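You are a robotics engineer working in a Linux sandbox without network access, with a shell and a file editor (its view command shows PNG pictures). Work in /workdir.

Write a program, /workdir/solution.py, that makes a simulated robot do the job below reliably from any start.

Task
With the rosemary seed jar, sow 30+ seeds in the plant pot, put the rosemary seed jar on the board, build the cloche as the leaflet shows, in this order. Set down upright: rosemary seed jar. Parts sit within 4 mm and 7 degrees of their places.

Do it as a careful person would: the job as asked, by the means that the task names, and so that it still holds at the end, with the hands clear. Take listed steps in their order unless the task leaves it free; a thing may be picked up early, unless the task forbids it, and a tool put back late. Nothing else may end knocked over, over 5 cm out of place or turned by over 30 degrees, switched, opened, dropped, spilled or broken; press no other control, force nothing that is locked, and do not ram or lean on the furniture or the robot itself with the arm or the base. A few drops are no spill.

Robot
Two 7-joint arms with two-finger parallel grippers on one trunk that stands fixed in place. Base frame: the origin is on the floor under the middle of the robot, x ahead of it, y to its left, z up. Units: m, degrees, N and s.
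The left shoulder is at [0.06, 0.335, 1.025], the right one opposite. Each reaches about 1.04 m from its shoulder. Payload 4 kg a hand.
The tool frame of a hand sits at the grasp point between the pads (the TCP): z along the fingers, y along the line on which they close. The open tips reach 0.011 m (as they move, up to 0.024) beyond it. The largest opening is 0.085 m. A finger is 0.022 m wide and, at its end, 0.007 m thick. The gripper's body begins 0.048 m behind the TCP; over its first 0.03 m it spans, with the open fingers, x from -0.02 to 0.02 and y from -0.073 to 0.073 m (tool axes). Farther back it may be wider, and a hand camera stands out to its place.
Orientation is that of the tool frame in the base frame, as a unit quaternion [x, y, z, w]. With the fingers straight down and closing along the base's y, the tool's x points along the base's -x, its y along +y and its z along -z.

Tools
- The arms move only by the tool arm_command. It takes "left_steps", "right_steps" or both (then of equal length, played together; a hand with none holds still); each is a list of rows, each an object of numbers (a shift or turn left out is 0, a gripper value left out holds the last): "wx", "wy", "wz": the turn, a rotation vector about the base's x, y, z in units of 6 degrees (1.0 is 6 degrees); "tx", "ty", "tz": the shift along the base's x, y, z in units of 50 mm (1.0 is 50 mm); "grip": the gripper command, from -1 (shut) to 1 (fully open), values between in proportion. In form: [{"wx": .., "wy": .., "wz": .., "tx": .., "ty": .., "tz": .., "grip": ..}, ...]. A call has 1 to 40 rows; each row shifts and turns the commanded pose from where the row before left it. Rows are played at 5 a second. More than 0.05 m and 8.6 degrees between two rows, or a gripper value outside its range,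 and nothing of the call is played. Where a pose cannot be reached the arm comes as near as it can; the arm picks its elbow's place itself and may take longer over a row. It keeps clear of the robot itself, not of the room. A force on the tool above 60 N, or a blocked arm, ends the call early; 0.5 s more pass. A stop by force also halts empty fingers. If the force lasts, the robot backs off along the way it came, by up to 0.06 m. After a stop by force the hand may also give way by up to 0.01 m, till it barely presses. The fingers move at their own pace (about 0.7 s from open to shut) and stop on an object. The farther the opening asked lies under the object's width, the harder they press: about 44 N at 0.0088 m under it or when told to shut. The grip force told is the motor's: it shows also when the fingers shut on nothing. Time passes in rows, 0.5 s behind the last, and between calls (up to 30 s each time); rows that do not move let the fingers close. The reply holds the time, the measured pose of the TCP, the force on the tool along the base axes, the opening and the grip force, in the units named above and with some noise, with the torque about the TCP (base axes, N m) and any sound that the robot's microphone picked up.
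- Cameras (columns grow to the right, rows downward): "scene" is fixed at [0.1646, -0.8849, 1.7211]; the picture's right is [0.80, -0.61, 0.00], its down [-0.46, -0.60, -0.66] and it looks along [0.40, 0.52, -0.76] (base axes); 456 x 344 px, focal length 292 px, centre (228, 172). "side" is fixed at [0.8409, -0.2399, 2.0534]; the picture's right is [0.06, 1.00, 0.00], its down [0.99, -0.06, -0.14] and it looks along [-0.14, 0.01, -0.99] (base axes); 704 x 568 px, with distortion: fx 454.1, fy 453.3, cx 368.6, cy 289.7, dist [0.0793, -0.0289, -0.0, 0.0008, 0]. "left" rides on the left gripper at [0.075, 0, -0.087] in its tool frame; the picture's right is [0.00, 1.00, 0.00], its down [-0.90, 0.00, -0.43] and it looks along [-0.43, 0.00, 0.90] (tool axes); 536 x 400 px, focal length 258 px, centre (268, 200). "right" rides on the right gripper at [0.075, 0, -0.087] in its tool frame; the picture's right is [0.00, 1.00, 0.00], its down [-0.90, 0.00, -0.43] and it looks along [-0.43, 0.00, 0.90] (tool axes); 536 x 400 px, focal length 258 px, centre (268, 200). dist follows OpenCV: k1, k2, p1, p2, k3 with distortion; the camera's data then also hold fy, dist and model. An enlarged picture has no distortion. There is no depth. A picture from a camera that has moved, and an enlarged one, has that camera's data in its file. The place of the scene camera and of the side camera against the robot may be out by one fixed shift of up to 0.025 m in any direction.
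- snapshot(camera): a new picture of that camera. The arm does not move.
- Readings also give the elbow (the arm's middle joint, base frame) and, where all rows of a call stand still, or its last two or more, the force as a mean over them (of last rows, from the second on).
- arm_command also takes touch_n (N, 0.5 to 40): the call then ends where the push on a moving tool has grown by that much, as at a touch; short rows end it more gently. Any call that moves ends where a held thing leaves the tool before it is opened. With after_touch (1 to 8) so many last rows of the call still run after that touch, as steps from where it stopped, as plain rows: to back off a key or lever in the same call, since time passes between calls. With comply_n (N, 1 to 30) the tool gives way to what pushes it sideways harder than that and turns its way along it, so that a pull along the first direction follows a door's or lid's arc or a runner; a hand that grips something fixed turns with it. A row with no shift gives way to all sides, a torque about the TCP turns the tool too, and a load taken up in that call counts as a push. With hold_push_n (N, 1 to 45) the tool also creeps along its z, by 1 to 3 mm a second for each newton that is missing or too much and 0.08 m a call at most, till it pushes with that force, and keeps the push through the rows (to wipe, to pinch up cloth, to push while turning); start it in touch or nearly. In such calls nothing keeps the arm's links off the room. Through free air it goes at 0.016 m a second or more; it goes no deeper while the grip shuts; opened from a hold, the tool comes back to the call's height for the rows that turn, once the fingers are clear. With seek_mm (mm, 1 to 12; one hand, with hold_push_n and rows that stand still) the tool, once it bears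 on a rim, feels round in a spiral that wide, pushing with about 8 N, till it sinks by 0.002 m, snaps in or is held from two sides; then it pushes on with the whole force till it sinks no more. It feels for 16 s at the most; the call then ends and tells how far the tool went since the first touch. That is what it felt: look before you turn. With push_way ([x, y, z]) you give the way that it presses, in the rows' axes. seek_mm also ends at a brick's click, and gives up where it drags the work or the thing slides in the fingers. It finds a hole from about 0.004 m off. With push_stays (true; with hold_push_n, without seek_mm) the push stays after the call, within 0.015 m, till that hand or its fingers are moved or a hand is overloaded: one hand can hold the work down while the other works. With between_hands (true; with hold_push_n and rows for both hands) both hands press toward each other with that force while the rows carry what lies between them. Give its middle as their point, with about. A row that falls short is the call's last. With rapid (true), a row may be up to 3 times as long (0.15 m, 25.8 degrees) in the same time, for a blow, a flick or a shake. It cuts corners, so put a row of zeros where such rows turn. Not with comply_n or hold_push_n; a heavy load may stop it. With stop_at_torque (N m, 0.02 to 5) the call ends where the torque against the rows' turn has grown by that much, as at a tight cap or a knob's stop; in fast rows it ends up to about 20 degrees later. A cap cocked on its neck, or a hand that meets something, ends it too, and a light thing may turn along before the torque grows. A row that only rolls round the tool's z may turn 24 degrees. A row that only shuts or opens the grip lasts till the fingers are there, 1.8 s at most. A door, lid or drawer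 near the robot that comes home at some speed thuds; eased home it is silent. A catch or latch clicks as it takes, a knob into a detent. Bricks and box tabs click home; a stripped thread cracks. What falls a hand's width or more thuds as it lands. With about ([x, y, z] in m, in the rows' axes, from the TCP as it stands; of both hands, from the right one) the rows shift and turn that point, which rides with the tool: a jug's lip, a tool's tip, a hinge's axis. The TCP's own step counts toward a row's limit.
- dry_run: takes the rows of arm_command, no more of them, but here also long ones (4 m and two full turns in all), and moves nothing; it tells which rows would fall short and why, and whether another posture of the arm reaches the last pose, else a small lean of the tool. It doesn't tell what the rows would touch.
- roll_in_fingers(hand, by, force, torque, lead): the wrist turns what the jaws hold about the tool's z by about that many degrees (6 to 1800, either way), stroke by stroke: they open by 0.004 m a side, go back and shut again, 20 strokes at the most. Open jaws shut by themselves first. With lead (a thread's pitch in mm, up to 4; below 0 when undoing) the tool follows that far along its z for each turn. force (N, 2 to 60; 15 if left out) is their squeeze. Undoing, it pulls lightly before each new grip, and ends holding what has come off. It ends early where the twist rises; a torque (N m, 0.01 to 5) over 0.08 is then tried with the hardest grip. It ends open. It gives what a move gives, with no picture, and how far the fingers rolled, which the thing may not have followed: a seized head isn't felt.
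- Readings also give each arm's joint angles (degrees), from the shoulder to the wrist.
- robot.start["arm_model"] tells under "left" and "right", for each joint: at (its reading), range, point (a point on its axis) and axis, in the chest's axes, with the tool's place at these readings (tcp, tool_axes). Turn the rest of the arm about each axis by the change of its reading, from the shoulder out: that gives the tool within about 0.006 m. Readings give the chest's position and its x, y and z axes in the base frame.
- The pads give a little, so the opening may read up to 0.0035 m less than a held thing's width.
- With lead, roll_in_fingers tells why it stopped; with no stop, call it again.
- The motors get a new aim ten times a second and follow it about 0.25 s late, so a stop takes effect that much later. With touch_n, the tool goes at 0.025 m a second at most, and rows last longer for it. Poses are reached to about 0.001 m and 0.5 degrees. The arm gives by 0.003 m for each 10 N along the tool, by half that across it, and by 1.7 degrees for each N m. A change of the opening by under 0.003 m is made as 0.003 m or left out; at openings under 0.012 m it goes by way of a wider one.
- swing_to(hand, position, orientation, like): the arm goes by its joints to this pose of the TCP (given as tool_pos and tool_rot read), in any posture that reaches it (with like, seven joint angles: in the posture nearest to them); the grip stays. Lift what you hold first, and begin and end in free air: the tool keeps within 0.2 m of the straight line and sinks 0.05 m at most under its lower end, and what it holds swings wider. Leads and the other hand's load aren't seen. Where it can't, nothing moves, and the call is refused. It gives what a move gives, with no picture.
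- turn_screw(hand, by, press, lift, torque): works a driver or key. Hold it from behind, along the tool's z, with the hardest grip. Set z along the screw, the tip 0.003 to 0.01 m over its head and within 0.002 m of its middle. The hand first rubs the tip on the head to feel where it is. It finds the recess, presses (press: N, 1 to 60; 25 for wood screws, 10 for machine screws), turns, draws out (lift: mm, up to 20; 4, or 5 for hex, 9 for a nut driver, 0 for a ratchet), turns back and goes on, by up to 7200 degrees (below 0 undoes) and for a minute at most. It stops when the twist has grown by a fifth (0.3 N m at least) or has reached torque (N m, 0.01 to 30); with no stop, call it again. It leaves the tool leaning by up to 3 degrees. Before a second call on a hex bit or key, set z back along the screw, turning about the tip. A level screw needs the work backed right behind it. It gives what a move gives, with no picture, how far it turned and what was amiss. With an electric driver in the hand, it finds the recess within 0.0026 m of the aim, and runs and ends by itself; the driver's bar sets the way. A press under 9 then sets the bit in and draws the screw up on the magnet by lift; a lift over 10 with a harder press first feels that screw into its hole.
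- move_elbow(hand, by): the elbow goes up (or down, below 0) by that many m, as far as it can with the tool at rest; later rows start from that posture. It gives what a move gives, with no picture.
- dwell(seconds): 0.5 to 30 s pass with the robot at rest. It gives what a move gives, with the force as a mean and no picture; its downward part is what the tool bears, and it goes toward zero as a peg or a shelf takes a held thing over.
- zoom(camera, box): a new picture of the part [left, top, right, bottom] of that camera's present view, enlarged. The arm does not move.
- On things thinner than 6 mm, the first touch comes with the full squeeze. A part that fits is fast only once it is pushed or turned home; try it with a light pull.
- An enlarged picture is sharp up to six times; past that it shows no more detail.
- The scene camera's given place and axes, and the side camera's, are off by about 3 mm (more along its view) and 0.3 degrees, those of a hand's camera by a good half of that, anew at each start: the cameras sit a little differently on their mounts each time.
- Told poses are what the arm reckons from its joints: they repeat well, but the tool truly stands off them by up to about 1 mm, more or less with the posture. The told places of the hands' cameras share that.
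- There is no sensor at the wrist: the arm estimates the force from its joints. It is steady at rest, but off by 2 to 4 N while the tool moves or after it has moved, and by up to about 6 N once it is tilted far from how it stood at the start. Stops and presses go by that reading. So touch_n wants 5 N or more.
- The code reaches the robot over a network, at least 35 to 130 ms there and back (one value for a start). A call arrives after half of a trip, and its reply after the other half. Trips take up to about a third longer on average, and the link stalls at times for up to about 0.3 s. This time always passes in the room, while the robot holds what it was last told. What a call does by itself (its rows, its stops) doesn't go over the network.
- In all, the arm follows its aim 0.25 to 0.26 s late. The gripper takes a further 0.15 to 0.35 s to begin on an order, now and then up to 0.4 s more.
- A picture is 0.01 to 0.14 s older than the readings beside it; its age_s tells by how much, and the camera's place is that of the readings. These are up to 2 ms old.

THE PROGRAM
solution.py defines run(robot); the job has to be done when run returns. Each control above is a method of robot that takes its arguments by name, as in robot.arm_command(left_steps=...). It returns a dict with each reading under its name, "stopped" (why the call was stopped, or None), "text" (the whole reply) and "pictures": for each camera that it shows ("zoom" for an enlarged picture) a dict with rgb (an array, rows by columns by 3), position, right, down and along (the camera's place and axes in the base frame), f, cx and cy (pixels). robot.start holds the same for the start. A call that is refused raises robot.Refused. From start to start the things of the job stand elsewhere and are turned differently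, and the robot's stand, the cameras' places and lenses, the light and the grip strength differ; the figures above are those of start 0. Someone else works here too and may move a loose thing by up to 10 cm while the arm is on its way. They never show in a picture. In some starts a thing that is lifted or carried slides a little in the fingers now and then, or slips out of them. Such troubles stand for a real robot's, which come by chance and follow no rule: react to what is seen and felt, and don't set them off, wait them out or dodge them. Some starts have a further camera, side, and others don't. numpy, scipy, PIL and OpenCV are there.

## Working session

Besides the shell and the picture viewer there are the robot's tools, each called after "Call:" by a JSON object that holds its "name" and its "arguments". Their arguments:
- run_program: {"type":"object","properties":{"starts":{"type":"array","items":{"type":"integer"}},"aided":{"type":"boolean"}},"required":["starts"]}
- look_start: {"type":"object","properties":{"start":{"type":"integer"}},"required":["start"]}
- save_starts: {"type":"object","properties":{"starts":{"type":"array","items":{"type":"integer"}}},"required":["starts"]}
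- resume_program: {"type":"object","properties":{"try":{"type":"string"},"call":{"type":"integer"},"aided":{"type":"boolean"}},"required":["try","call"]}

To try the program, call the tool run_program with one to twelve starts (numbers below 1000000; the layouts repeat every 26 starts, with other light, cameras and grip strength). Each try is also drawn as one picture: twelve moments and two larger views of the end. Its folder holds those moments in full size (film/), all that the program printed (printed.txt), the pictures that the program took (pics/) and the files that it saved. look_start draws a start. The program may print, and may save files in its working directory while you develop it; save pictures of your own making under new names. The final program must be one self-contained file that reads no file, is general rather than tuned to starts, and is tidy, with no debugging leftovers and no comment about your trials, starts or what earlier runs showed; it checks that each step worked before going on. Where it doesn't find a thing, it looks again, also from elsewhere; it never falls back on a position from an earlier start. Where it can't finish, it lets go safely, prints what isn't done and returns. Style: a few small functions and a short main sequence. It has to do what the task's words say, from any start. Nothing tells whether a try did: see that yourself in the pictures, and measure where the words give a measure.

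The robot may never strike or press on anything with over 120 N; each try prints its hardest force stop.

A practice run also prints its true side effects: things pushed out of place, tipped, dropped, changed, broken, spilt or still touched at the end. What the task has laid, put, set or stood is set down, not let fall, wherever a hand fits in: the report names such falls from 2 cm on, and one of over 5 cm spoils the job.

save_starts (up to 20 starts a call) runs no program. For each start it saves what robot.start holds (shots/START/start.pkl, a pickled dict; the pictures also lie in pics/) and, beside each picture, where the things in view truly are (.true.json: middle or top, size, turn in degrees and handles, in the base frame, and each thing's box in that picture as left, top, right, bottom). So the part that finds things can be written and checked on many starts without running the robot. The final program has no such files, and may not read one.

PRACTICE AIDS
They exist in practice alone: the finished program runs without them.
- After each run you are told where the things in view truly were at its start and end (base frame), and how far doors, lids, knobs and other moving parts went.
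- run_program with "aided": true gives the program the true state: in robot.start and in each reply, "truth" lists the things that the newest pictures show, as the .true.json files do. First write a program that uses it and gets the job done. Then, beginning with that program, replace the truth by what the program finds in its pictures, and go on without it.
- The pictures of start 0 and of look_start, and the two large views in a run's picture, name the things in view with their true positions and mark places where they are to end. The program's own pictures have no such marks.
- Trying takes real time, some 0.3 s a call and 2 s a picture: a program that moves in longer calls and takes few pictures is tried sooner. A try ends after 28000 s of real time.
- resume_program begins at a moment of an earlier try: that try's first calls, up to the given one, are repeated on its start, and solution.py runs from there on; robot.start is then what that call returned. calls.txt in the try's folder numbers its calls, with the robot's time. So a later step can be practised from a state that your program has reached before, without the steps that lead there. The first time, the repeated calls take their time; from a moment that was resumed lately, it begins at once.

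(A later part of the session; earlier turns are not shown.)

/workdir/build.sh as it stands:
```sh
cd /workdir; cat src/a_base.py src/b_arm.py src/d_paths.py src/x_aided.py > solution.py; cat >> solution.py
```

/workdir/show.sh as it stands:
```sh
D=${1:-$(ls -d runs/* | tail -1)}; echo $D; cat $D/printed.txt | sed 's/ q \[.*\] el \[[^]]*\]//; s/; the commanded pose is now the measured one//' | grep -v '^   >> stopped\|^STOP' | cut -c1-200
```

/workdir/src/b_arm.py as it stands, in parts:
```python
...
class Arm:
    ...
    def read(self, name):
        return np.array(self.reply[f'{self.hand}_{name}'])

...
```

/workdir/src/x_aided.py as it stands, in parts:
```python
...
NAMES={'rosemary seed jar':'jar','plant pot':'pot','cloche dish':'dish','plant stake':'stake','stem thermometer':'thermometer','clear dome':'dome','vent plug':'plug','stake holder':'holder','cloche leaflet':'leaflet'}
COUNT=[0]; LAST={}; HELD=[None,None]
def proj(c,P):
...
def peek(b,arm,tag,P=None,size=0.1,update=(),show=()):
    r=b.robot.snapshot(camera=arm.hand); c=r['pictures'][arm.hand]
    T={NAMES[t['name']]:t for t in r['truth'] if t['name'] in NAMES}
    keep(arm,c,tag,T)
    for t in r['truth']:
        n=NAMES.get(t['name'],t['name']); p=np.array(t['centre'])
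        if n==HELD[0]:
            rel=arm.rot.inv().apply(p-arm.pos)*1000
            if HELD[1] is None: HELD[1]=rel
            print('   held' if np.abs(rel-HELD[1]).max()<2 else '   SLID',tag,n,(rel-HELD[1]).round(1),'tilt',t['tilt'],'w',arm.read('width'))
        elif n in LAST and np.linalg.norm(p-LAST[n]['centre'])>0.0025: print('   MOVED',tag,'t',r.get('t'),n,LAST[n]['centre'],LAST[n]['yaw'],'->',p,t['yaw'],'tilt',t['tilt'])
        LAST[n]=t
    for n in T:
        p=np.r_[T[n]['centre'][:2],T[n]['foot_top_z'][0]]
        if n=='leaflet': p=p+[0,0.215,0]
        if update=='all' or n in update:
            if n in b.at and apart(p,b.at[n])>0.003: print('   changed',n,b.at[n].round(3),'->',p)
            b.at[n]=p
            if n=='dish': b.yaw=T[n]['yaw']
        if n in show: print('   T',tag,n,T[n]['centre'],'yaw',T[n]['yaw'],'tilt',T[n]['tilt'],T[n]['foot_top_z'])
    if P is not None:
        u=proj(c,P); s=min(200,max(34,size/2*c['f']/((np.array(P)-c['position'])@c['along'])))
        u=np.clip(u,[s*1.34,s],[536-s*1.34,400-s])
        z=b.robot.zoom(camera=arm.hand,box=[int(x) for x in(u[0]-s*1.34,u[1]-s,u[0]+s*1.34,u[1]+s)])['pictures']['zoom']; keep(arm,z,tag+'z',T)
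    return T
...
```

Call:
{"name": "run_program", "arguments": {"starts": [0,2,3,4,5,6,7,8,9,10,12,21], "aided": true}}

```text
start 0: the program crashed; ended at 26 s after 5 calls; force stops 0; side effects: none; picture: runs/017_start0/film.png
truly, at the start (base frame, m): rosemary seed jar middle [0.697, 0.279, 0.843], turned -76.0 degrees; plant pot middle [0.924, -0.106, 0.846], turned 79.0 degrees; board top [0.656, -0.09, 0.808], turned -92.0 degrees; cloche dish middle [0.656, -0.09, 0.826], turned -92.0 degrees; plant stake middle [0.618, 0.144, 0.869], turned -92.0 degrees; stem thermometer middle [0.711, 0.146, 0.869], turned -92.0 degrees; clear dome middle [0.65, -0.285, 0.901], turned -92.0 degrees; vent plug middle [0.711, 0.058, 0.82], turned -92.0 degrees; stake holder middle [0.663, 0.145, 0.823], turned -92.0 degrees; cloche board middle [0.656, -0.09, 0.804], turned -92.0 degrees
truly, at the end (base frame, m): rosemary seed jar middle [0.697, 0.279, 0.843], turned -76.0 degrees; plant pot middle [0.924, -0.106, 0.846], turned 79.0 degrees; board top [0.656, -0.09, 0.808], turned -92.0 degrees; cloche dish middle [0.656, -0.09, 0.826], turned -92.0 degrees; plant stake middle [0.618, 0.144, 0.869], turned -92.0 degrees; stem thermometer middle [0.711, 0.146, 0.869], turned -92.0 degrees; clear dome middle [0.65, -0.285, 0.901], turned -92.0 degrees; vent plug middle [0.711, 0.058, 0.82], turned -92.0 degrees
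PLAN [np.float64(0.2), np.float64(0.2)] left yaw 0 lean 36 roll 180 [  50.   11.  -16.   63. -145.  -90.  120.] cpu 0.0
park right t 7.0 [0.2999, -0.5801, 1.2201] F [0.8, -0.5, 1.2] w 0.0851 0.1 q [-4.0, -7.3, 49.7, 82.2, -10.5, 90.6, 52.7] el [0.0111, -0.334, 1.4429] None
swung left t 25.9 [0.4204, 0.0003, 1.2797] F [0.3, -0.5, 0.7] w 0.0851 0.0 q [47.9, 11.1, -18.8, 62.6, -143.8, -89.9, 119.3] el [0.1169, 0.2751, 1.4379] None
Traceback (most recent call last):
  File "solution.py", line 471, in run
    b=Bench(robot); survey(b)
                    ~~~~~~^^^
  File "solution.py", line 365, in survey
    peek(b,arm,'survey',update='all')
    ~~~~^^^^^^^^^^^^^^^^^^^^^^^^^^^^^
  File "solution.py", line 312, in peek
    n=NAMES.get(t['name'],t['name']); p=np.array(t['centre'])
                                                 ~^^^^^^^^^^
KeyError: 'centre'

start 2: the program crashed; ended at 14 s after 5 calls; force stops 0; side effects: none; picture: runs/017_start2/film.png
truly, at the start (base frame, m): rosemary seed jar middle [0.68, 0.309, 0.843], turned -92.0 degrees; plant pot middle [0.893, -0.04, 0.846], turned 154.0 degrees; board top [0.665, -0.085, 0.81], turned 95.0 degrees; cloche dish middle [0.665, -0.085, 0.828], turned 95.0 degrees; plant stake middle [0.73, -0.318, 0.872], turned 95.0 degrees; stem thermometer middle [0.637, -0.325, 0.871], turned 95.0 degrees; clear dome middle [0.647, 0.109, 0.903], turned 95.0 degrees; vent plug middle [0.628, -0.239, 0.822], turned 95.0 degrees; cloche leaflet middle [0.596, -0.654, 0.933], turned -91.0 degrees; cloche board middle [0.665, -0.085, 0.806], turned 95.0 degrees
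truly, at the end (base frame, m): rosemary seed jar middle [0.68, 0.309, 0.843], turned -92.0 degrees; plant pot middle [0.893, -0.04, 0.846], turned 154.0 degrees; board top [0.665, -0.085, 0.81], turned 95.0 degrees; cloche dish middle [0.665, -0.085, 0.828], turned 95.0 degrees; plant stake middle [0.73, -0.318, 0.872], turned 95.0 degrees; stem thermometer middle [0.637, -0.325, 0.871], turned 95.0 degrees; clear dome middle [0.647, 0.109, 0.903], turned 95.0 degrees; vent plug middle [0.628, -0.239, 0.822], turned 95.0 degrees
PLAN [np.float64(0.2), np.float64(0.1)] right yaw 0 lean 36 roll 180 [ 56.  10.  -7.  63.  33.  89. -58.] cpu 0.0
park left t 8.0 [0.2994, 0.58, 1.2202] F [-1.1, -0.5, 1.1] w 0.0851 0.0 q [-111.6, -13.0, -43.7, 84.9, -18.0, 86.3, 25.7] el [0.0901, 0.2349, 1.4341] None
swung right t 13.9 [0.4201, 0.0, 1.2801] F [-0.1, 1.0, -0.5] w 0.0851 0.1 q [53.9, 10.6, -10.1, 62.5, 33.4, 89.2, -58.6] el [0.1089, -0.272, 1.4389] None
Traceback (most recent call last):
  File "solution.py", line 471, in run
    b=Bench(robot); survey(b)
                    ~~~~~~^^^
  File "solution.py", line 365, in survey
    peek(b,arm,'survey',update='all')
    ~~~~^^^^^^^^^^^^^^^^^^^^^^^^^^^^^
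  File "solution.py", line 312, in peek
    n=NAMES.get(t['name'],t['name']); p=np.array(t['centre'])
                                                 ~^^^^^^^^^^
KeyError: 'centre'

start 3: the program crashed; ended at 17 s after 4 calls; force stops 0; side effects: none; picture: runs/017_start3/film.png
truly, at the start (base frame, m): rosemary seed jar middle [0.65, 0.39, 0.843], turned -87.0 degrees; plant pot middle [0.877, -0.103, 0.846], turned -118.0 degrees; board top [0.616, 0.029, 0.808], turned -91.0 degrees; cloche dish middle [0.616, 0.029, 0.826], turned -91.0 degrees; plant stake middle [0.577, 0.263, 0.869], turned -91.0 degrees; stem thermometer middle [0.67, 0.265, 0.869], turned -91.0 degrees; clear dome middle [0.612, -0.166, 0.901], turned -91.0 degrees; vent plug middle [0.67, 0.178, 0.82], turned -91.0 degrees; cloche board middle [0.616, 0.029, 0.804], turned -91.0 degrees; stake holder middle [0.622, 0.264, 0.823], turned -91.0 degrees
truly, at the end (base frame, m): rosemary seed jar middle [0.65, 0.39, 0.843], turned -87.0 degrees; plant pot middle [0.877, -0.103, 0.846], turned -118.0 degrees; board top [0.616, 0.029, 0.808], turned -91.0 degrees; cloche dish middle [0.616, 0.029, 0.826], turned -91.0 degrees; plant stake middle [0.577, 0.263, 0.869], turned -91.0 degrees; stem thermometer middle [0.67, 0.265, 0.869], turned -91.0 degrees; clear dome middle [0.612, -0.166, 0.901], turned -91.0 degrees; vent plug middle [0.67, 0.178, 0.82], turned -91.0 degrees
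PLAN [np.float64(0.2), np.float64(0.3)] left yaw 0 lean 36 roll 180 [  50.   11.  -16.   62. -145.  -90.  120.] cpu 0.0
park right t 6.5 [0.2997, -0.5798, 1.22] F [2.3, 0.3, -1.6] w 0.0853 0.2 q [-4.7, -7.2, 48.9, 82.3, -10.6, 90.5, 52.7] el [0.011, -0.3338, 1.4429] None
swung left t 17.4 [0.4198, -0.0007, 1.2796] F [1.0, 0.9, 0.7] w 0.0853 0.0 q [46.7, 11.3, -20.6, 62.5, -143.3, -90.2, 119.5] el [0.1189, 0.2749, 1.4379] None
Traceback (most recent call last):
  File "solution.py", line 471, in run
    b=Bench(robot); survey(b)
                    ~~~~~~^^^
  File "solution.py", line 365, in survey
    peek(b,arm,'survey',update='all')
    ~~~~^^^^^^^^^^^^^^^^^^^^^^^^^^^^^
  File "solution.py", line 312, in peek
    n=NAMES.get(t['name'],t['name']); p=np.array(t['centre'])
                                                 ~^^^^^^^^^^
KeyError: 'centre'

start 4: the program crashed; ended at 13 s after 5 calls; force stops 0; side effects: none; picture: runs/017_start4/film.png
truly, at the start (base frame, m): rosemary seed jar middle [0.681, 0.269, 0.843], turned -84.0 degrees; plant pot middle [0.86, -0.174, 0.846], turned -76.0 degrees; board top [0.617, -0.075, 0.808], turned -90.0 degrees; cloche dish middle [0.617, -0.075, 0.826], turned -90.0 degrees; plant stake middle [0.571, 0.158, 0.869], turned -90.0 degrees; stem thermometer middle [0.664, 0.163, 0.869], turned -90.0 degrees; clear dome middle [0.618, -0.27, 0.901], turned -90.0 degrees; vent plug middle [0.666, 0.075, 0.82], turned -90.0 degrees; stake holder middle [0.616, 0.16, 0.823], turned -90.0 degrees; cloche leaflet middle [0.603, -0.642, 0.933], turned -92.0 degrees; cloche board middle [0.617, -0.075, 0.804], turned -90.0 degrees
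truly, at the end (base frame, m): rosemary seed jar middle [0.681, 0.269, 0.843], turned -84.0 degrees; plant pot middle [0.86, -0.174, 0.846], turned -76.0 degrees; board top [0.617, -0.075, 0.808], turned -90.0 degrees; cloche dish middle [0.617, -0.075, 0.826], turned -90.0 degrees; plant stake middle [0.571, 0.158, 0.869], turned -90.0 degrees; stem thermometer middle [0.664, 0.163, 0.869], turned -90.0 degrees; clear dome middle [0.618, -0.27, 0.901], turned -90.0 degrees; vent plug middle [0.666, 0.075, 0.82], turned -90.0 degrees
PLAN [np.float64(0.2), np.float64(0.1)] right yaw 0 lean 36 roll 180 [ 56.  10.  -7.  63.  33.  89. -58.] cpu 0.0
park left t 7.1 [0.3002, 0.5797, 1.2201] F [-0.4, -0.2, -1.7] w 0.085 0.0 q [3.7, -8.6, 54.8, 82.2, -8.6, 90.3, 50.5] el [0.0029, 0.3419, 1.4421] None
swung right t 12.9 [0.4202, 0.0001, 1.2796] F [3.5, -0.6, 1.3] w 0.085 0.0 q [54.5, 10.5, -9.4, 62.8, 33.5, 88.9, -58.5] el [0.1078, -0.2719, 1.439] None
Traceback (most recent call last):
  File "solution.py", line 471, in run
    b=Bench(robot); survey(b)
                    ~~~~~~^^^
  File "solution.py", line 365, in survey
    peek(b,arm,'survey',update='all')
    ~~~~^^^^^^^^^^^^^^^^^^^^^^^^^^^^^
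  File "solution.py", line 312, in peek
    n=NAMES.get(t['name'],t['name']); p=np.array(t['centre'])
                                                 ~^^^^^^^^^^
KeyError: 'centre'

start 5: the program crashed; ended at 17 s after 4 calls; force stops 0; side effects: none; picture: runs/017_start5/film.png
truly, at the start (base frame, m): rosemary seed jar middle [0.673, 0.323, 0.843], turned -82.0 degrees; plant pot middle [0.883, -0.199, 0.846], turned 139.0 degrees; board top [0.653, -0.031, 0.808], turned -91.0 degrees; cloche dish middle [0.653, -0.031, 0.826], turned -91.0 degrees; plant stake middle [0.613, 0.202, 0.869], turned -91.0 degrees; stem thermometer middle [0.705, 0.205, 0.869], turned -91.0 degrees; clear dome middle [0.649, -0.226, 0.901], turned -91.0 degrees; vent plug middle [0.706, 0.118, 0.82], turned -91.0 degrees; cloche board middle [0.653, -0.031, 0.804], turned -91.0 degrees; stake holder middle [0.658, 0.204, 0.823], turned -91.0 degrees
truly, at the end (base frame, m): rosemary seed jar middle [0.673, 0.323, 0.843], turned -82.0 degrees; plant pot middle [0.883, -0.199, 0.846], turned 139.0 degrees; board top [0.653, -0.031, 0.808], turned -91.0 degrees; cloche dish middle [0.653, -0.031, 0.826], turned -91.0 degrees; plant stake middle [0.613, 0.202, 0.869], turned -91.0 degrees; stem thermometer middle [0.705, 0.205, 0.869], turned -91.0 degrees; clear dome middle [0.649, -0.226, 0.901], turned -91.0 degrees; vent plug middle [0.706, 0.118, 0.82], turned -91.0 degrees
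PLAN [np.float64(0.2), np.float64(0.3)] left yaw 0 lean 36 roll 180 [101.  13.  55.  64.  16.  84. -47.] cpu 0.0
park right t 6.6 [0.3, -0.58, 1.22] F [0.5, 2.8, -2.2] w 0.0851 0.0 q [-3.5, -7.7, 49.4, 82.5, -9.9, 90.2, 52.2] el [0.0082, -0.3341, 1.4421] None
swung left t 17.1 [0.4199, -0.0001, 1.2797] F [0.5, -0.2, -0.6] w 0.0851 0.0 q [98.5, 12.2, 51.4, 64.2, 17.3, 84.0, -47.9] el [0.0541, 0.236, 1.4351] None
Traceback (most recent call last):
  File "solution.py", line 471, in run
    b=Bench(robot); survey(b)
                    ~~~~~~^^^
  File "solution.py", line 365, in survey
    peek(b,arm,'survey',update='all')
    ~~~~^^^^^^^^^^^^^^^^^^^^^^^^^^^^^
  File "solution.py", line 312, in peek
    n=NAMES.get(t['name'],t['name']); p=np.array(t['centre'])
                                                 ~^^^^^^^^^^
KeyError: 'centre'

start 6: the program crashed; ended at 12 s after 4 calls; force stops 0; side effects: none; picture: runs/017_start6/film.png
truly, at the start (base frame, m): rosemary seed jar middle [0.628, 0.308, 0.843], turned -78.0 degrees; plant pot middle [0.841, -0.066, 0.846], turned -82.0 degrees; board top [0.612, -0.05, 0.808], turned -90.0 degrees; cloche dish middle [0.612, -0.05, 0.826], turned -90.0 degrees; plant stake middle [0.565, 0.183, 0.869], turned -90.0 degrees; stem thermometer middle [0.657, 0.188, 0.869], turned -89.0 degrees; clear dome middle [0.613, -0.245, 0.901], turned -90.0 degrees; vent plug middle [0.66, 0.101, 0.82], turned -90.0 degrees; cloche board middle [0.612, -0.05, 0.804], turned -90.0 degrees
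truly, at the end (base frame, m): rosemary seed jar middle [0.628, 0.308, 0.843], turned -78.0 degrees; plant pot middle [0.841, -0.066, 0.846], turned -82.0 degrees; board top [0.612, -0.05, 0.808], turned -90.0 degrees; cloche dish middle [0.612, -0.05, 0.826], turned -90.0 degrees; plant stake middle [0.565, 0.183, 0.869], turned -90.0 degrees; stem thermometer middle [0.657, 0.188, 0.869], turned -89.0 degrees; clear dome middle [0.613, -0.245, 0.901], turned -90.0 degrees; vent plug middle [0.66, 0.101, 0.82], turned -90.0 degrees
PLAN [np.float64(0.1), np.float64(0.3)] left yaw 0 lean 36 roll 180 [ 54.  11. -10.  63.  34.  89. -59.] cpu 0.0
park right t 5.5 [0.2999, -0.5799, 1.2202] F [-1.9, -0.9, 0.3] w 0.0851 0.1 q [-3.6, -7.5, 49.9, 82.5, -10.6, 90.4, 52.9] el [0.009, -0.3339, 1.4429] None
swung left t 11.9 [0.42, 0.0004, 1.2799] F [-1.0, 1.9, 2.3] w 0.0851 0.0 q [53.7, 10.6, -10.2, 62.5, 33.4, 89.1, -58.5] el [0.1089, 0.2721, 1.4391] None
Traceback (most recent call last):
  File "solution.py", line 471, in run
    b=Bench(robot); survey(b)
                    ~~~~~~^^^
  File "solution.py", line 365, in survey
    peek(b,arm,'survey',update='all')
    ~~~~^^^^^^^^^^^^^^^^^^^^^^^^^^^^^
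  File "solution.py", line 312, in peek
    n=NAMES.get(t['name'],t['name']); p=np.array(t['centre'])
                                                 ~^^^^^^^^^^
KeyError: 'centre'

start 7: the program crashed; ended at 17 s after 4 calls; force stops 0; side effects: none; picture: runs/017_start7/film.png
truly, at the start (base frame, m): rosemary seed jar middle [0.605, 0.307, 0.843], turned -77.0 degrees; plant pot middle [0.84, -0.025, 0.846], turned 120.0 degrees; board top [0.559, -0.049, 0.808], turned -89.0 degrees; cloche dish middle [0.559, -0.049, 0.826], turned -89.0 degrees; plant stake middle [0.51, 0.183, 0.869], turned -89.0 degrees; stem thermometer middle [0.603, 0.189, 0.869], turned -89.0 degrees; clear dome middle [0.563, -0.244, 0.901], turned -89.0 degrees; vent plug middle [0.607, 0.102, 0.82], turned -89.0 degrees; cloche board middle [0.559, -0.049, 0.804], turned -89.0 degrees; stake holder middle [0.555, 0.186, 0.823], turned -89.0 degrees
truly, at the end (base frame, m): rosemary seed jar middle [0.605, 0.307, 0.843], turned -77.0 degrees; plant pot middle [0.84, -0.025, 0.846], turned 120.0 degrees; board top [0.559, -0.049, 0.808], turned -89.0 degrees; cloche dish middle [0.559, -0.049, 0.826], turned -89.0 degrees; plant stake middle [0.51, 0.183, 0.869], turned -89.0 degrees; stem thermometer middle [0.603, 0.189, 0.869], turned -89.0 degrees; clear dome middle [0.563, -0.244, 0.901], turned -89.0 degrees; vent plug middle [0.607, 0.102, 0.82], turned -89.0 degrees; cloche leaflet middle [0.563, -0.631, 0.933], turned -87.0 degrees
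PLAN [np.float64(0.2), np.float64(0.3)] left yaw 0 lean 36 roll 180 [  50.   11.  -16.   63. -145.  -90.  120.] cpu 0.0
park right t 6.6 [0.2999, -0.5802, 1.2194] F [1.2, 1.4, 3.1] w 0.0852 0.0 q [-3.0, -7.6, 50.0, 82.5, -10.0, 90.2, 52.4] el [0.0091, -0.3351, 1.4419] None
swung left t 17.0 [0.4197, 0.0003, 1.2798] F [0.1, -1.3, -1.1] w 0.0852 0.1 q [48.8, 10.7, -17.2, 63.0, -144.5, -89.4, 120.0] el [0.115, 0.276, 1.4389] None
Traceback (most recent call last):
  File "solution.py", line 471, in run
    b=Bench(robot); survey(b)
                    ~~~~~~^^^
  File "solution.py", line 365, in survey
    peek(b,arm,'survey',update='all')
    ~~~~^^^^^^^^^^^^^^^^^^^^^^^^^^^^^
  File "solution.py", line 312, in peek
    n=NAMES.get(t['name'],t['name']); p=np.array(t['centre'])
                                                 ~^^^^^^^^^^
KeyError: 'centre'

start 8: the program crashed; ended at 15 s after 4 calls; force stops 0; side effects: none; picture: runs/017_start8/film.png
truly, at the start (base frame, m): rosemary seed jar middle [0.658, 0.361, 0.843], turned -92.0 degrees; plant pot middle [0.835, -0.105, 0.846], turned 168.0 degrees; board top [0.622, -0.044, 0.808], turned -92.0 degrees; cloche dish middle [0.622, -0.044, 0.826], turned -92.0 degrees; plant stake middle [0.583, 0.19, 0.869], turned -92.0 degrees; stem thermometer middle [0.676, 0.192, 0.869], turned -92.0 degrees; clear dome middle [0.616, -0.239, 0.901], turned -92.0 degrees; vent plug middle [0.676, 0.105, 0.82], turned -92.0 degrees; cloche leaflet middle [0.622, -0.56, 0.933], turned -85.0 degrees; stake holder middle [0.628, 0.191, 0.823], turned -92.0 degrees; cloth drawer middle [0.671, -0.53, 0.689], slid to 0.0 (shut 0.0, open 0.3)
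truly, at the end (base frame, m): rosemary seed jar middle [0.658, 0.361, 0.843], turned -92.0 degrees; plant pot middle [0.835, -0.105, 0.846], turned 168.0 degrees; board top [0.622, -0.044, 0.808], turned -92.0 degrees; cloche dish middle [0.622, -0.044, 0.826], turned -92.0 degrees; plant stake middle [0.583, 0.19, 0.869], turned -92.0 degrees; stem thermometer middle [0.676, 0.192, 0.869], turned -92.0 degrees; clear dome middle [0.616, -0.239, 0.901], turned -92.0 degrees; vent plug middle [0.676, 0.105, 0.82], turned -92.0 degrees
truly, parts that move: cloth drawer slides from 0 (shut) to 300 (open) mm: 0 at the start, 0 to 0 on the way, 0 at the end
PLAN [np.float64(0.2), np.float64(0.2)] left yaw 0 lean 36 roll 180 [101.  13.  56.  64.  16.  84. -47.] cpu 0.0
park right t 3.8 [0.2998, -0.58, 1.2194] F [-0.5, 1.8, -0.7] w 0.0851 0.0 q [12.2, -11.2, 59.2, 82.7, -5.1, 89.5, -132.9] el [-0.0129, -0.3551, 1.4389] None
swung left t 14.6 [0.4201, 0.0002, 1.2799] F [1.8, -0.4, -1.3] w 0.0851 0.0 q [97.4, 11.9, 49.8, 64.2, 17.7, 84.1, -47.9] el [0.056, 0.2381, 1.4349] None
Traceback (most recent call last):
  File "solution.py", line 471, in run
    b=Bench(robot); survey(b)
                    ~~~~~~^^^
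  File "solution.py", line 365, in survey
    peek(b,arm,'survey',update='all')
    ~~~~^^^^^^^^^^^^^^^^^^^^^^^^^^^^^
  File "solution.py", line 312, in peek
    n=NAMES.get(t['name'],t['name']); p=np.array(t['centre'])
                                                 ~^^^^^^^^^^
KeyError: 'centre'

start 9: the program crashed; ended at 18 s after 5 calls; force stops 0; side effects: none; picture: runs/017_start9/film.png
truly, at the start (base frame, m): rosemary seed jar middle [0.669, 0.338, 0.843], turned -96.0 degrees; plant pot middle [0.851, -0.023, 0.846], turned 71.0 degrees; board top [0.626, -0.018, 0.808], turned -90.0 degrees; cloche dish middle [0.626, -0.018, 0.826], turned -90.0 degrees; plant stake middle [0.582, 0.216, 0.869], turned -90.0 degrees; stem thermometer middle [0.675, 0.22, 0.869], turned -90.0 degrees; clear dome middle [0.624, -0.213, 0.901], turned -90.0 degrees; vent plug middle [0.677, 0.132, 0.82], turned -90.0 degrees; stake holder middle [0.627, 0.217, 0.823], turned -90.0 degrees; cloche board middle [0.626, -0.018, 0.804], turned -90.0 degrees; wooden dibber middle [0.785, 0.301, 0.813], turned 82.0 degrees
truly, at the end (base frame, m): rosemary seed jar middle [0.669, 0.338, 0.843], turned -96.0 degrees; plant pot middle [0.851, -0.023, 0.846], turned 71.0 degrees; board top [0.626, -0.018, 0.808], turned -90.0 degrees; cloche dish middle [0.626, -0.018, 0.826], turned -90.0 degrees; plant stake middle [0.582, 0.216, 0.869], turned -90.0 degrees; stem thermometer middle [0.675, 0.22, 0.869], turned -90.0 degrees; clear dome middle [0.624, -0.213, 0.901], turned -90.0 degrees; vent plug middle [0.677, 0.132, 0.82], turned -90.0 degrees
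PLAN [np.float64(0.2), np.float64(0.3)] left yaw 0 lean 36 roll 180 [  50.   11.  -16.   63. -145.  -90.  120.] cpu 0.0
park right t 6.5 [0.3002, -0.5803, 1.2198] F [0.9, 0.9, 1.8] w 0.0853 0.1 q [-5.0, -7.3, 48.5, 82.4, -10.4, 90.3, 52.9] el [0.0109, -0.333, 1.4431] None
swung left t 17.9 [0.4199, 0.0003, 1.2795] F [0.0, 1.9, 2.1] w 0.0853 0.0 q [47.1, 10.8, -19.7, 63.2, -143.7, -89.4, 119.5] el [0.1159, 0.2777, 1.4389] None
Traceback (most recent call last):
  File "solution.py", line 471, in run
    b=Bench(robot); survey(b)
                    ~~~~~~^^^
  File "solution.py", line 365, in survey
    peek(b,arm,'survey',update='all')
    ~~~~^^^^^^^^^^^^^^^^^^^^^^^^^^^^^
  File "solution.py", line 312, in peek
    n=NAMES.get(t['name'],t['name']); p=np.array(t['centre'])
                                                 ~^^^^^^^^^^
KeyError: 'centre'

start 10: the program crashed; ended at 18 s after 4 calls; force stops 0; side effects: none; picture: runs/017_start10/film.png
truly, at the start (base frame, m): rosemary seed jar middle [0.641, 0.372, 0.843], turned -77.0 degrees; plant pot middle [0.875, -0.016, 0.846], turned -42.0 degrees; board top [0.633, -0.036, 0.808], turned -90.0 degrees; cloche dish middle [0.633, -0.036, 0.826], turned -90.0 degrees; plant stake middle [0.587, 0.197, 0.869], turned -90.0 degrees; stem thermometer middle [0.68, 0.202, 0.869], turned -90.0 degrees; clear dome middle [0.633, -0.231, 0.901], turned -90.0 degrees; vent plug middle [0.683, 0.114, 0.82], turned -90.0 degrees; stake holder middle [0.632, 0.199, 0.823], turned -90.0 degrees; cloche board middle [0.633, -0.036, 0.804], turned -90.0 degrees; wooden dibber middle [0.785, 0.301, 0.813], turned 82.0 degrees
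truly, at the end (base frame, m): rosemary seed jar middle [0.641, 0.372, 0.843], turned -77.0 degrees; plant pot middle [0.875, -0.016, 0.846], turned -42.0 degrees; board top [0.633, -0.036, 0.808], turned -90.0 degrees; cloche dish middle [0.633, -0.036, 0.826], turned -90.0 degrees; plant stake middle [0.587, 0.197, 0.869], turned -90.0 degrees; stem thermometer middle [0.68, 0.202, 0.869], turned -90.0 degrees; clear dome middle [0.633, -0.231, 0.901], turned -90.0 degrees; vent plug middle [0.683, 0.114, 0.82], turned -90.0 degrees
PLAN [np.float64(0.2), np.float64(0.3)] left yaw 0 lean 36 roll 180 [101.  13.  55.  64.  16.  84. -47.] cpu 0.0
park right t 5.7 [0.2998, -0.5806, 1.2197] F [0.4, 0.4, -2.6] w 0.0853 0.0 q [-5.1, -7.2, 48.7, 82.4, -10.6, 90.3, 53.0] el [0.011, -0.3328, 1.443] None
swung left t 17.5 [0.42, -0.0004, 1.2801] F [-0.3, 1.0, 0.3] w 0.0853 0.1 q [97.3, 12.3, 50.0, 63.7, 17.5, 84.4, -48.1] el [0.056, 0.2349, 1.4351] None
Traceback (most recent call last):
  File "solution.py", line 471, in run
    b=Bench(robot); survey(b)
                    ~~~~~~^^^
  File "solution.py", line 365, in survey
    peek(b,arm,'survey',update='all')
    ~~~~^^^^^^^^^^^^^^^^^^^^^^^^^^^^^
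  File "solution.py", line 312, in peek
    n=NAMES.get(t['name'],t['name']); p=np.array(t['centre'])
                                                 ~^^^^^^^^^^
KeyError: 'centre'

start 12: the program crashed; ended at 21 s after 4 calls; force stops 0; side effects: none; picture: runs/017_start12/film.png
truly, at the start (base frame, m): rosemary seed jar middle [0.584, 0.381, 0.843], turned -92.0 degrees; plant pot middle [0.786, -0.075, 0.846], turned -175.0 degrees; board top [0.563, 0.021, 0.808], turned 89.0 degrees; cloche dish middle [0.563, 0.021, 0.826], turned 89.0 degrees; plant stake middle [0.602, -0.217, 0.869], turned 89.0 degrees; stem thermometer middle [0.514, -0.216, 0.869], turned 88.0 degrees; clear dome middle [0.568, 0.216, 0.901], turned 89.0 degrees; vent plug middle [0.509, -0.127, 0.82], turned 89.0 degrees; wooden dibber middle [0.735, 0.301, 0.813], turned 82.0 degrees; cloche board middle [0.563, 0.021, 0.804], turned 89.0 degrees; stake holder middle [0.557, -0.214, 0.823], turned 89.0 degrees; soil tamper middle [0.825, 0.33, 0.839], turned -90.0 degrees
truly, at the end (base frame, m): rosemary seed jar middle [0.584, 0.381, 0.843], turned -92.0 degrees; plant pot middle [0.786, -0.075, 0.846], turned -175.0 degrees; board top [0.563, 0.021, 0.808], turned 89.0 degrees; cloche dish middle [0.563, 0.021, 0.826], turned 89.0 degrees; plant stake middle [0.602, -0.217, 0.869], turned 89.0 degrees; stem thermometer middle [0.514, -0.216, 0.869], turned 88.0 degrees; clear dome middle [0.568, 0.216, 0.901], turned 89.0 degrees; vent plug middle [0.509, -0.127, 0.82], turned 89.0 degrees; cloche leaflet middle [0.57, -0.62, 0.933], turned -94.0 degrees
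PLAN [np.float64(0.2), np.float64(0.3)] left yaw 0 lean 36 roll 180 [  50.   11.  -16.   63. -145.  -90.  120.] cpu 0.0
park right t 5.4 [0.3002, -0.5803, 1.2202] F [3.5, 0.1, -3.1] w 0.0853 0.0 q [-1.3, -7.7, 51.4, 82.3, -9.8, 90.4, 52.2] el [0.008, -0.3368, 1.442] None
swung left t 21.1 [0.4198, 0.0002, 1.2793] F [-0.9, -2.6, -0.4] w 0.0853 0.0 q [47.1, 11.2, -19.7, 62.5, -143.9, -90.1, 119.7] el [0.1191, 0.276, 1.438] None
Traceback (most recent call last):
  File "solution.py", line 471, in run
    b=Bench(robot); survey(b)
                    ~~~~~~^^^
  File "solution.py", line 365, in survey
    peek(b,arm,'survey',update='all')
    ~~~~^^^^^^^^^^^^^^^^^^^^^^^^^^^^^
  File "solution.py", line 312, in peek
    n=NAMES.get(t['name'],t['name']); p=np.array(t['centre'])
                                                 ~^^^^^^^^^^
KeyError: 'centre'

start 21: the program crashed; ended at 18 s after 5 calls; force stops 0; side effects: none; picture: runs/017_start21/film.png
truly, at the start (base frame, m): rosemary seed jar middle [0.651, 0.405, 0.843], turned -90.0 degrees; plant pot middle [0.882, -0.076, 0.846], turned -137.0 degrees; board top [0.617, 0.039, 0.808], turned 87.0 degrees; cloche dish middle [0.617, 0.039, 0.826], turned 87.0 degrees; plant stake middle [0.65, -0.2, 0.869], turned 87.0 degrees; stem thermometer middle [0.563, -0.196, 0.869], turned 87.0 degrees; clear dome middle [0.626, 0.234, 0.901], turned 87.0 degrees; vent plug middle [0.56, -0.108, 0.82], turned 87.0 degrees; stake holder middle [0.606, -0.195, 0.823], turned 87.0 degrees; cloche board middle [0.617, 0.039, 0.804], turned 87.0 degrees; wooden dibber middle [0.785, 0.351, 0.813], turned 82.0 degrees
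truly, at the end (base frame, m): rosemary seed jar middle [0.651, 0.405, 0.843], turned -90.0 degrees; plant pot middle [0.882, -0.076, 0.846], turned -137.0 degrees; board top [0.617, 0.039, 0.808], turned 87.0 degrees; cloche dish middle [0.617, 0.039, 0.826], turned 87.0 degrees; plant stake middle [0.65, -0.2, 0.869], turned 87.0 degrees; stem thermometer middle [0.563, -0.196, 0.869], turned 87.0 degrees; clear dome middle [0.626, 0.234, 0.901], turned 87.0 degrees; vent plug middle [0.56, -0.108, 0.82], turned 87.0 degrees
PLAN [np.float64(0.2), np.float64(0.3)] left yaw 0 lean 36 roll 180 [101.  13.  56.  64.  16.  84. -47.] cpu 0.0
park right t 6.4 [0.2996, -0.5799, 1.2201] F [-0.9, 0.9, -3.1] w 0.0852 0.0 q [-4.5, -7.6, 49.0, 82.6, -10.4, 90.2, 52.6] el [0.009, -0.334, 1.4431] None
swung left t 18.1 [0.4195, -0.0002, 1.2795] F [1.4, 0.7, 1.4] w 0.0852 0.0 q [100.3, 12.5, 54.4, 64.3, 16.0, 83.7, -46.8] el [0.051, 0.2339, 1.4341] None
Traceback (most recent call last):
  File "solution.py", line 471, in run
    b=Bench(robot); survey(b)
                    ~~~~~~^^^
  File "solution.py", line 365, in survey
    peek(b,arm,'survey',update='all')
    ~~~~^^^^^^^^^^^^^^^^^^^^^^^^^^^^^
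  File "solution.py", line 312, in peek
    n=NAMES.get(t['name'],t['name']); p=np.array(t['centre'])
                                                 ~^^^^^^^^^^
KeyError: 'centre'
```

```bash
cd /workdir; python - <<'E'
s=open('src/x_aided.py').read()
s=s.replace("    for t in r['truth']:\n        n=","    for t in r['truth']:\n        if 'centre' not in t: continue\n        n=")
s=s.replace("COUNT=[0];","import builtins\ndef print(*a):\n    with open('log.txt','a') as f: builtins.print(*a,file=f)\nCOUNT=[0];")
open('src/x_aided.py','w').write(s)
E
sh build.sh </dev/null; rm -rf runs/017_*; sed -i 's/printed.txt/log.txt/' show.sh
```

```text
(no output)
```

Call:
{"name": "run_program", "arguments": {"starts": [0,2], "aided": true}}

```text
start 0: the program ran to its end; ended at 369 s after 263 calls; force stops 0; side effects: none; picture: runs/018_start0/film.png
truly, at the start (base frame, m): rosemary seed jar middle [0.697, 0.279, 0.843], turned -76.0 degrees; plant pot middle [0.924, -0.106, 0.846], turned 79.0 degrees; board top [0.656, -0.09, 0.808], turned -92.0 degrees; cloche dish middle [0.656, -0.09, 0.826], turned -92.0 degrees; plant stake middle [0.618, 0.144, 0.869], turned -92.0 degrees; stem thermometer middle [0.711, 0.146, 0.869], turned -92.0 degrees; clear dome middle [0.65, -0.285, 0.901], turned -92.0 degrees; vent plug middle [0.711, 0.058, 0.82], turned -92.0 degrees; stake holder middle [0.663, 0.145, 0.823], turned -92.0 degrees; cloche board middle [0.656, -0.09, 0.804], turned -92.0 degrees
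truly, at the end (base frame, m): rosemary seed jar middle [0.6, 0.032, 0.851], turned -87.0 degrees; plant pot middle [0.657, -0.089, 0.878], turned 103.0 degrees; board top [0.656, -0.09, 0.808], turned -92.0 degrees; cloche dish middle [0.657, -0.09, 0.826], turned -92.0 degrees; plant stake middle [0.659, -0.032, 0.872], turned -92.0 degrees; stem thermometer middle [0.657, -0.151, 0.872], turned -96.0 degrees; clear dome middle [0.656, -0.09, 0.908], turned -68.0 degrees; vent plug middle [0.656, -0.09, 1.001], turned -107.0 degrees; cloche board middle [0.656, -0.09, 0.804], turned -92.0 degrees; stake holder middle [0.664, 0.146, 0.823], turned -92.0 degrees
truly, parts that move: seed drawer slides from 0 (shut) to 300 (open) mm: 0 at the start, 0 to 0 on the way, 0 at the end; kitchen scale tare button slides from 0 (shut) to 2 (open) mm: -0 at the start, -0 to -0 on the way, -0 at the end; label drawer slides from 0 (shut) to 300 (open) mm: 0 at the start, 0 to 0 on the way, 0 at the end; mister nozzle turns from 0 (shut) to 90 (open) degrees: 90 at the start, 90 to 90 on the way, 90 at the end; mister trigger turns from 0 (shut) to 20 (open) degrees: -0 at the start, -0 to -0 on the way, -0 at the end

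start 2: the program ran to its end; ended at 303 s after 257 calls; force stops 0; side effects: none; picture: runs/018_start2/film.png
truly, at the start (base frame, m): rosemary seed jar middle [0.68, 0.309, 0.843], turned -92.0 degrees; plant pot middle [0.893, -0.04, 0.846], turned 154.0 degrees; board top [0.665, -0.085, 0.81], turned 95.0 degrees; cloche dish middle [0.665, -0.085, 0.828], turned 95.0 degrees; plant stake middle [0.73, -0.318, 0.872], turned 95.0 degrees; stem thermometer middle [0.637, -0.325, 0.871], turned 95.0 degrees; clear dome middle [0.647, 0.109, 0.903], turned 95.0 degrees; vent plug middle [0.628, -0.239, 0.822], turned 95.0 degrees; cloche leaflet middle [0.596, -0.654, 0.933], turned -91.0 degrees; cloche board middle [0.665, -0.085, 0.806], turned 95.0 degrees
truly, at the end (base frame, m): rosemary seed jar middle [0.696, -0.232, 0.853], turned -62.0 degrees; plant pot middle [0.664, -0.083, 0.879], turned 165.0 degrees; board top [0.665, -0.085, 0.81], turned 95.0 degrees; cloche dish middle [0.664, -0.085, 0.828], turned 95.0 degrees; plant stake middle [0.669, -0.145, 0.874], turned 95.0 degrees; stem thermometer middle [0.563, 0.041, 0.815], turned 53.0 degrees; clear dome middle [0.662, -0.059, 0.927], turned 97.0 degrees; vent plug middle [0.66, -0.05, 1.02], turned 115.0 degrees; cloche board middle [0.665, -0.085, 0.806], turned 95.0 degrees; stake holder middle [0.686, -0.321, 0.825], turned 94.0 degrees; plant label middle [0.796, -0.299, 0.804], turned -82.0 degrees
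truly, parts that move: mister nozzle turns from 0 (shut) to 90 (open) degrees: 90 at the start, 90 to 90 on the way, 90 at the end; mister trigger turns from 0 (shut) to 20 (open) degrees: -0 at the start, -0 to -0 on the way, -0 at the end; propagator switch turns from -12 (shut) to 12 (open) degrees: -12 at the start, -12 to -12 on the way, -12 at the end
```

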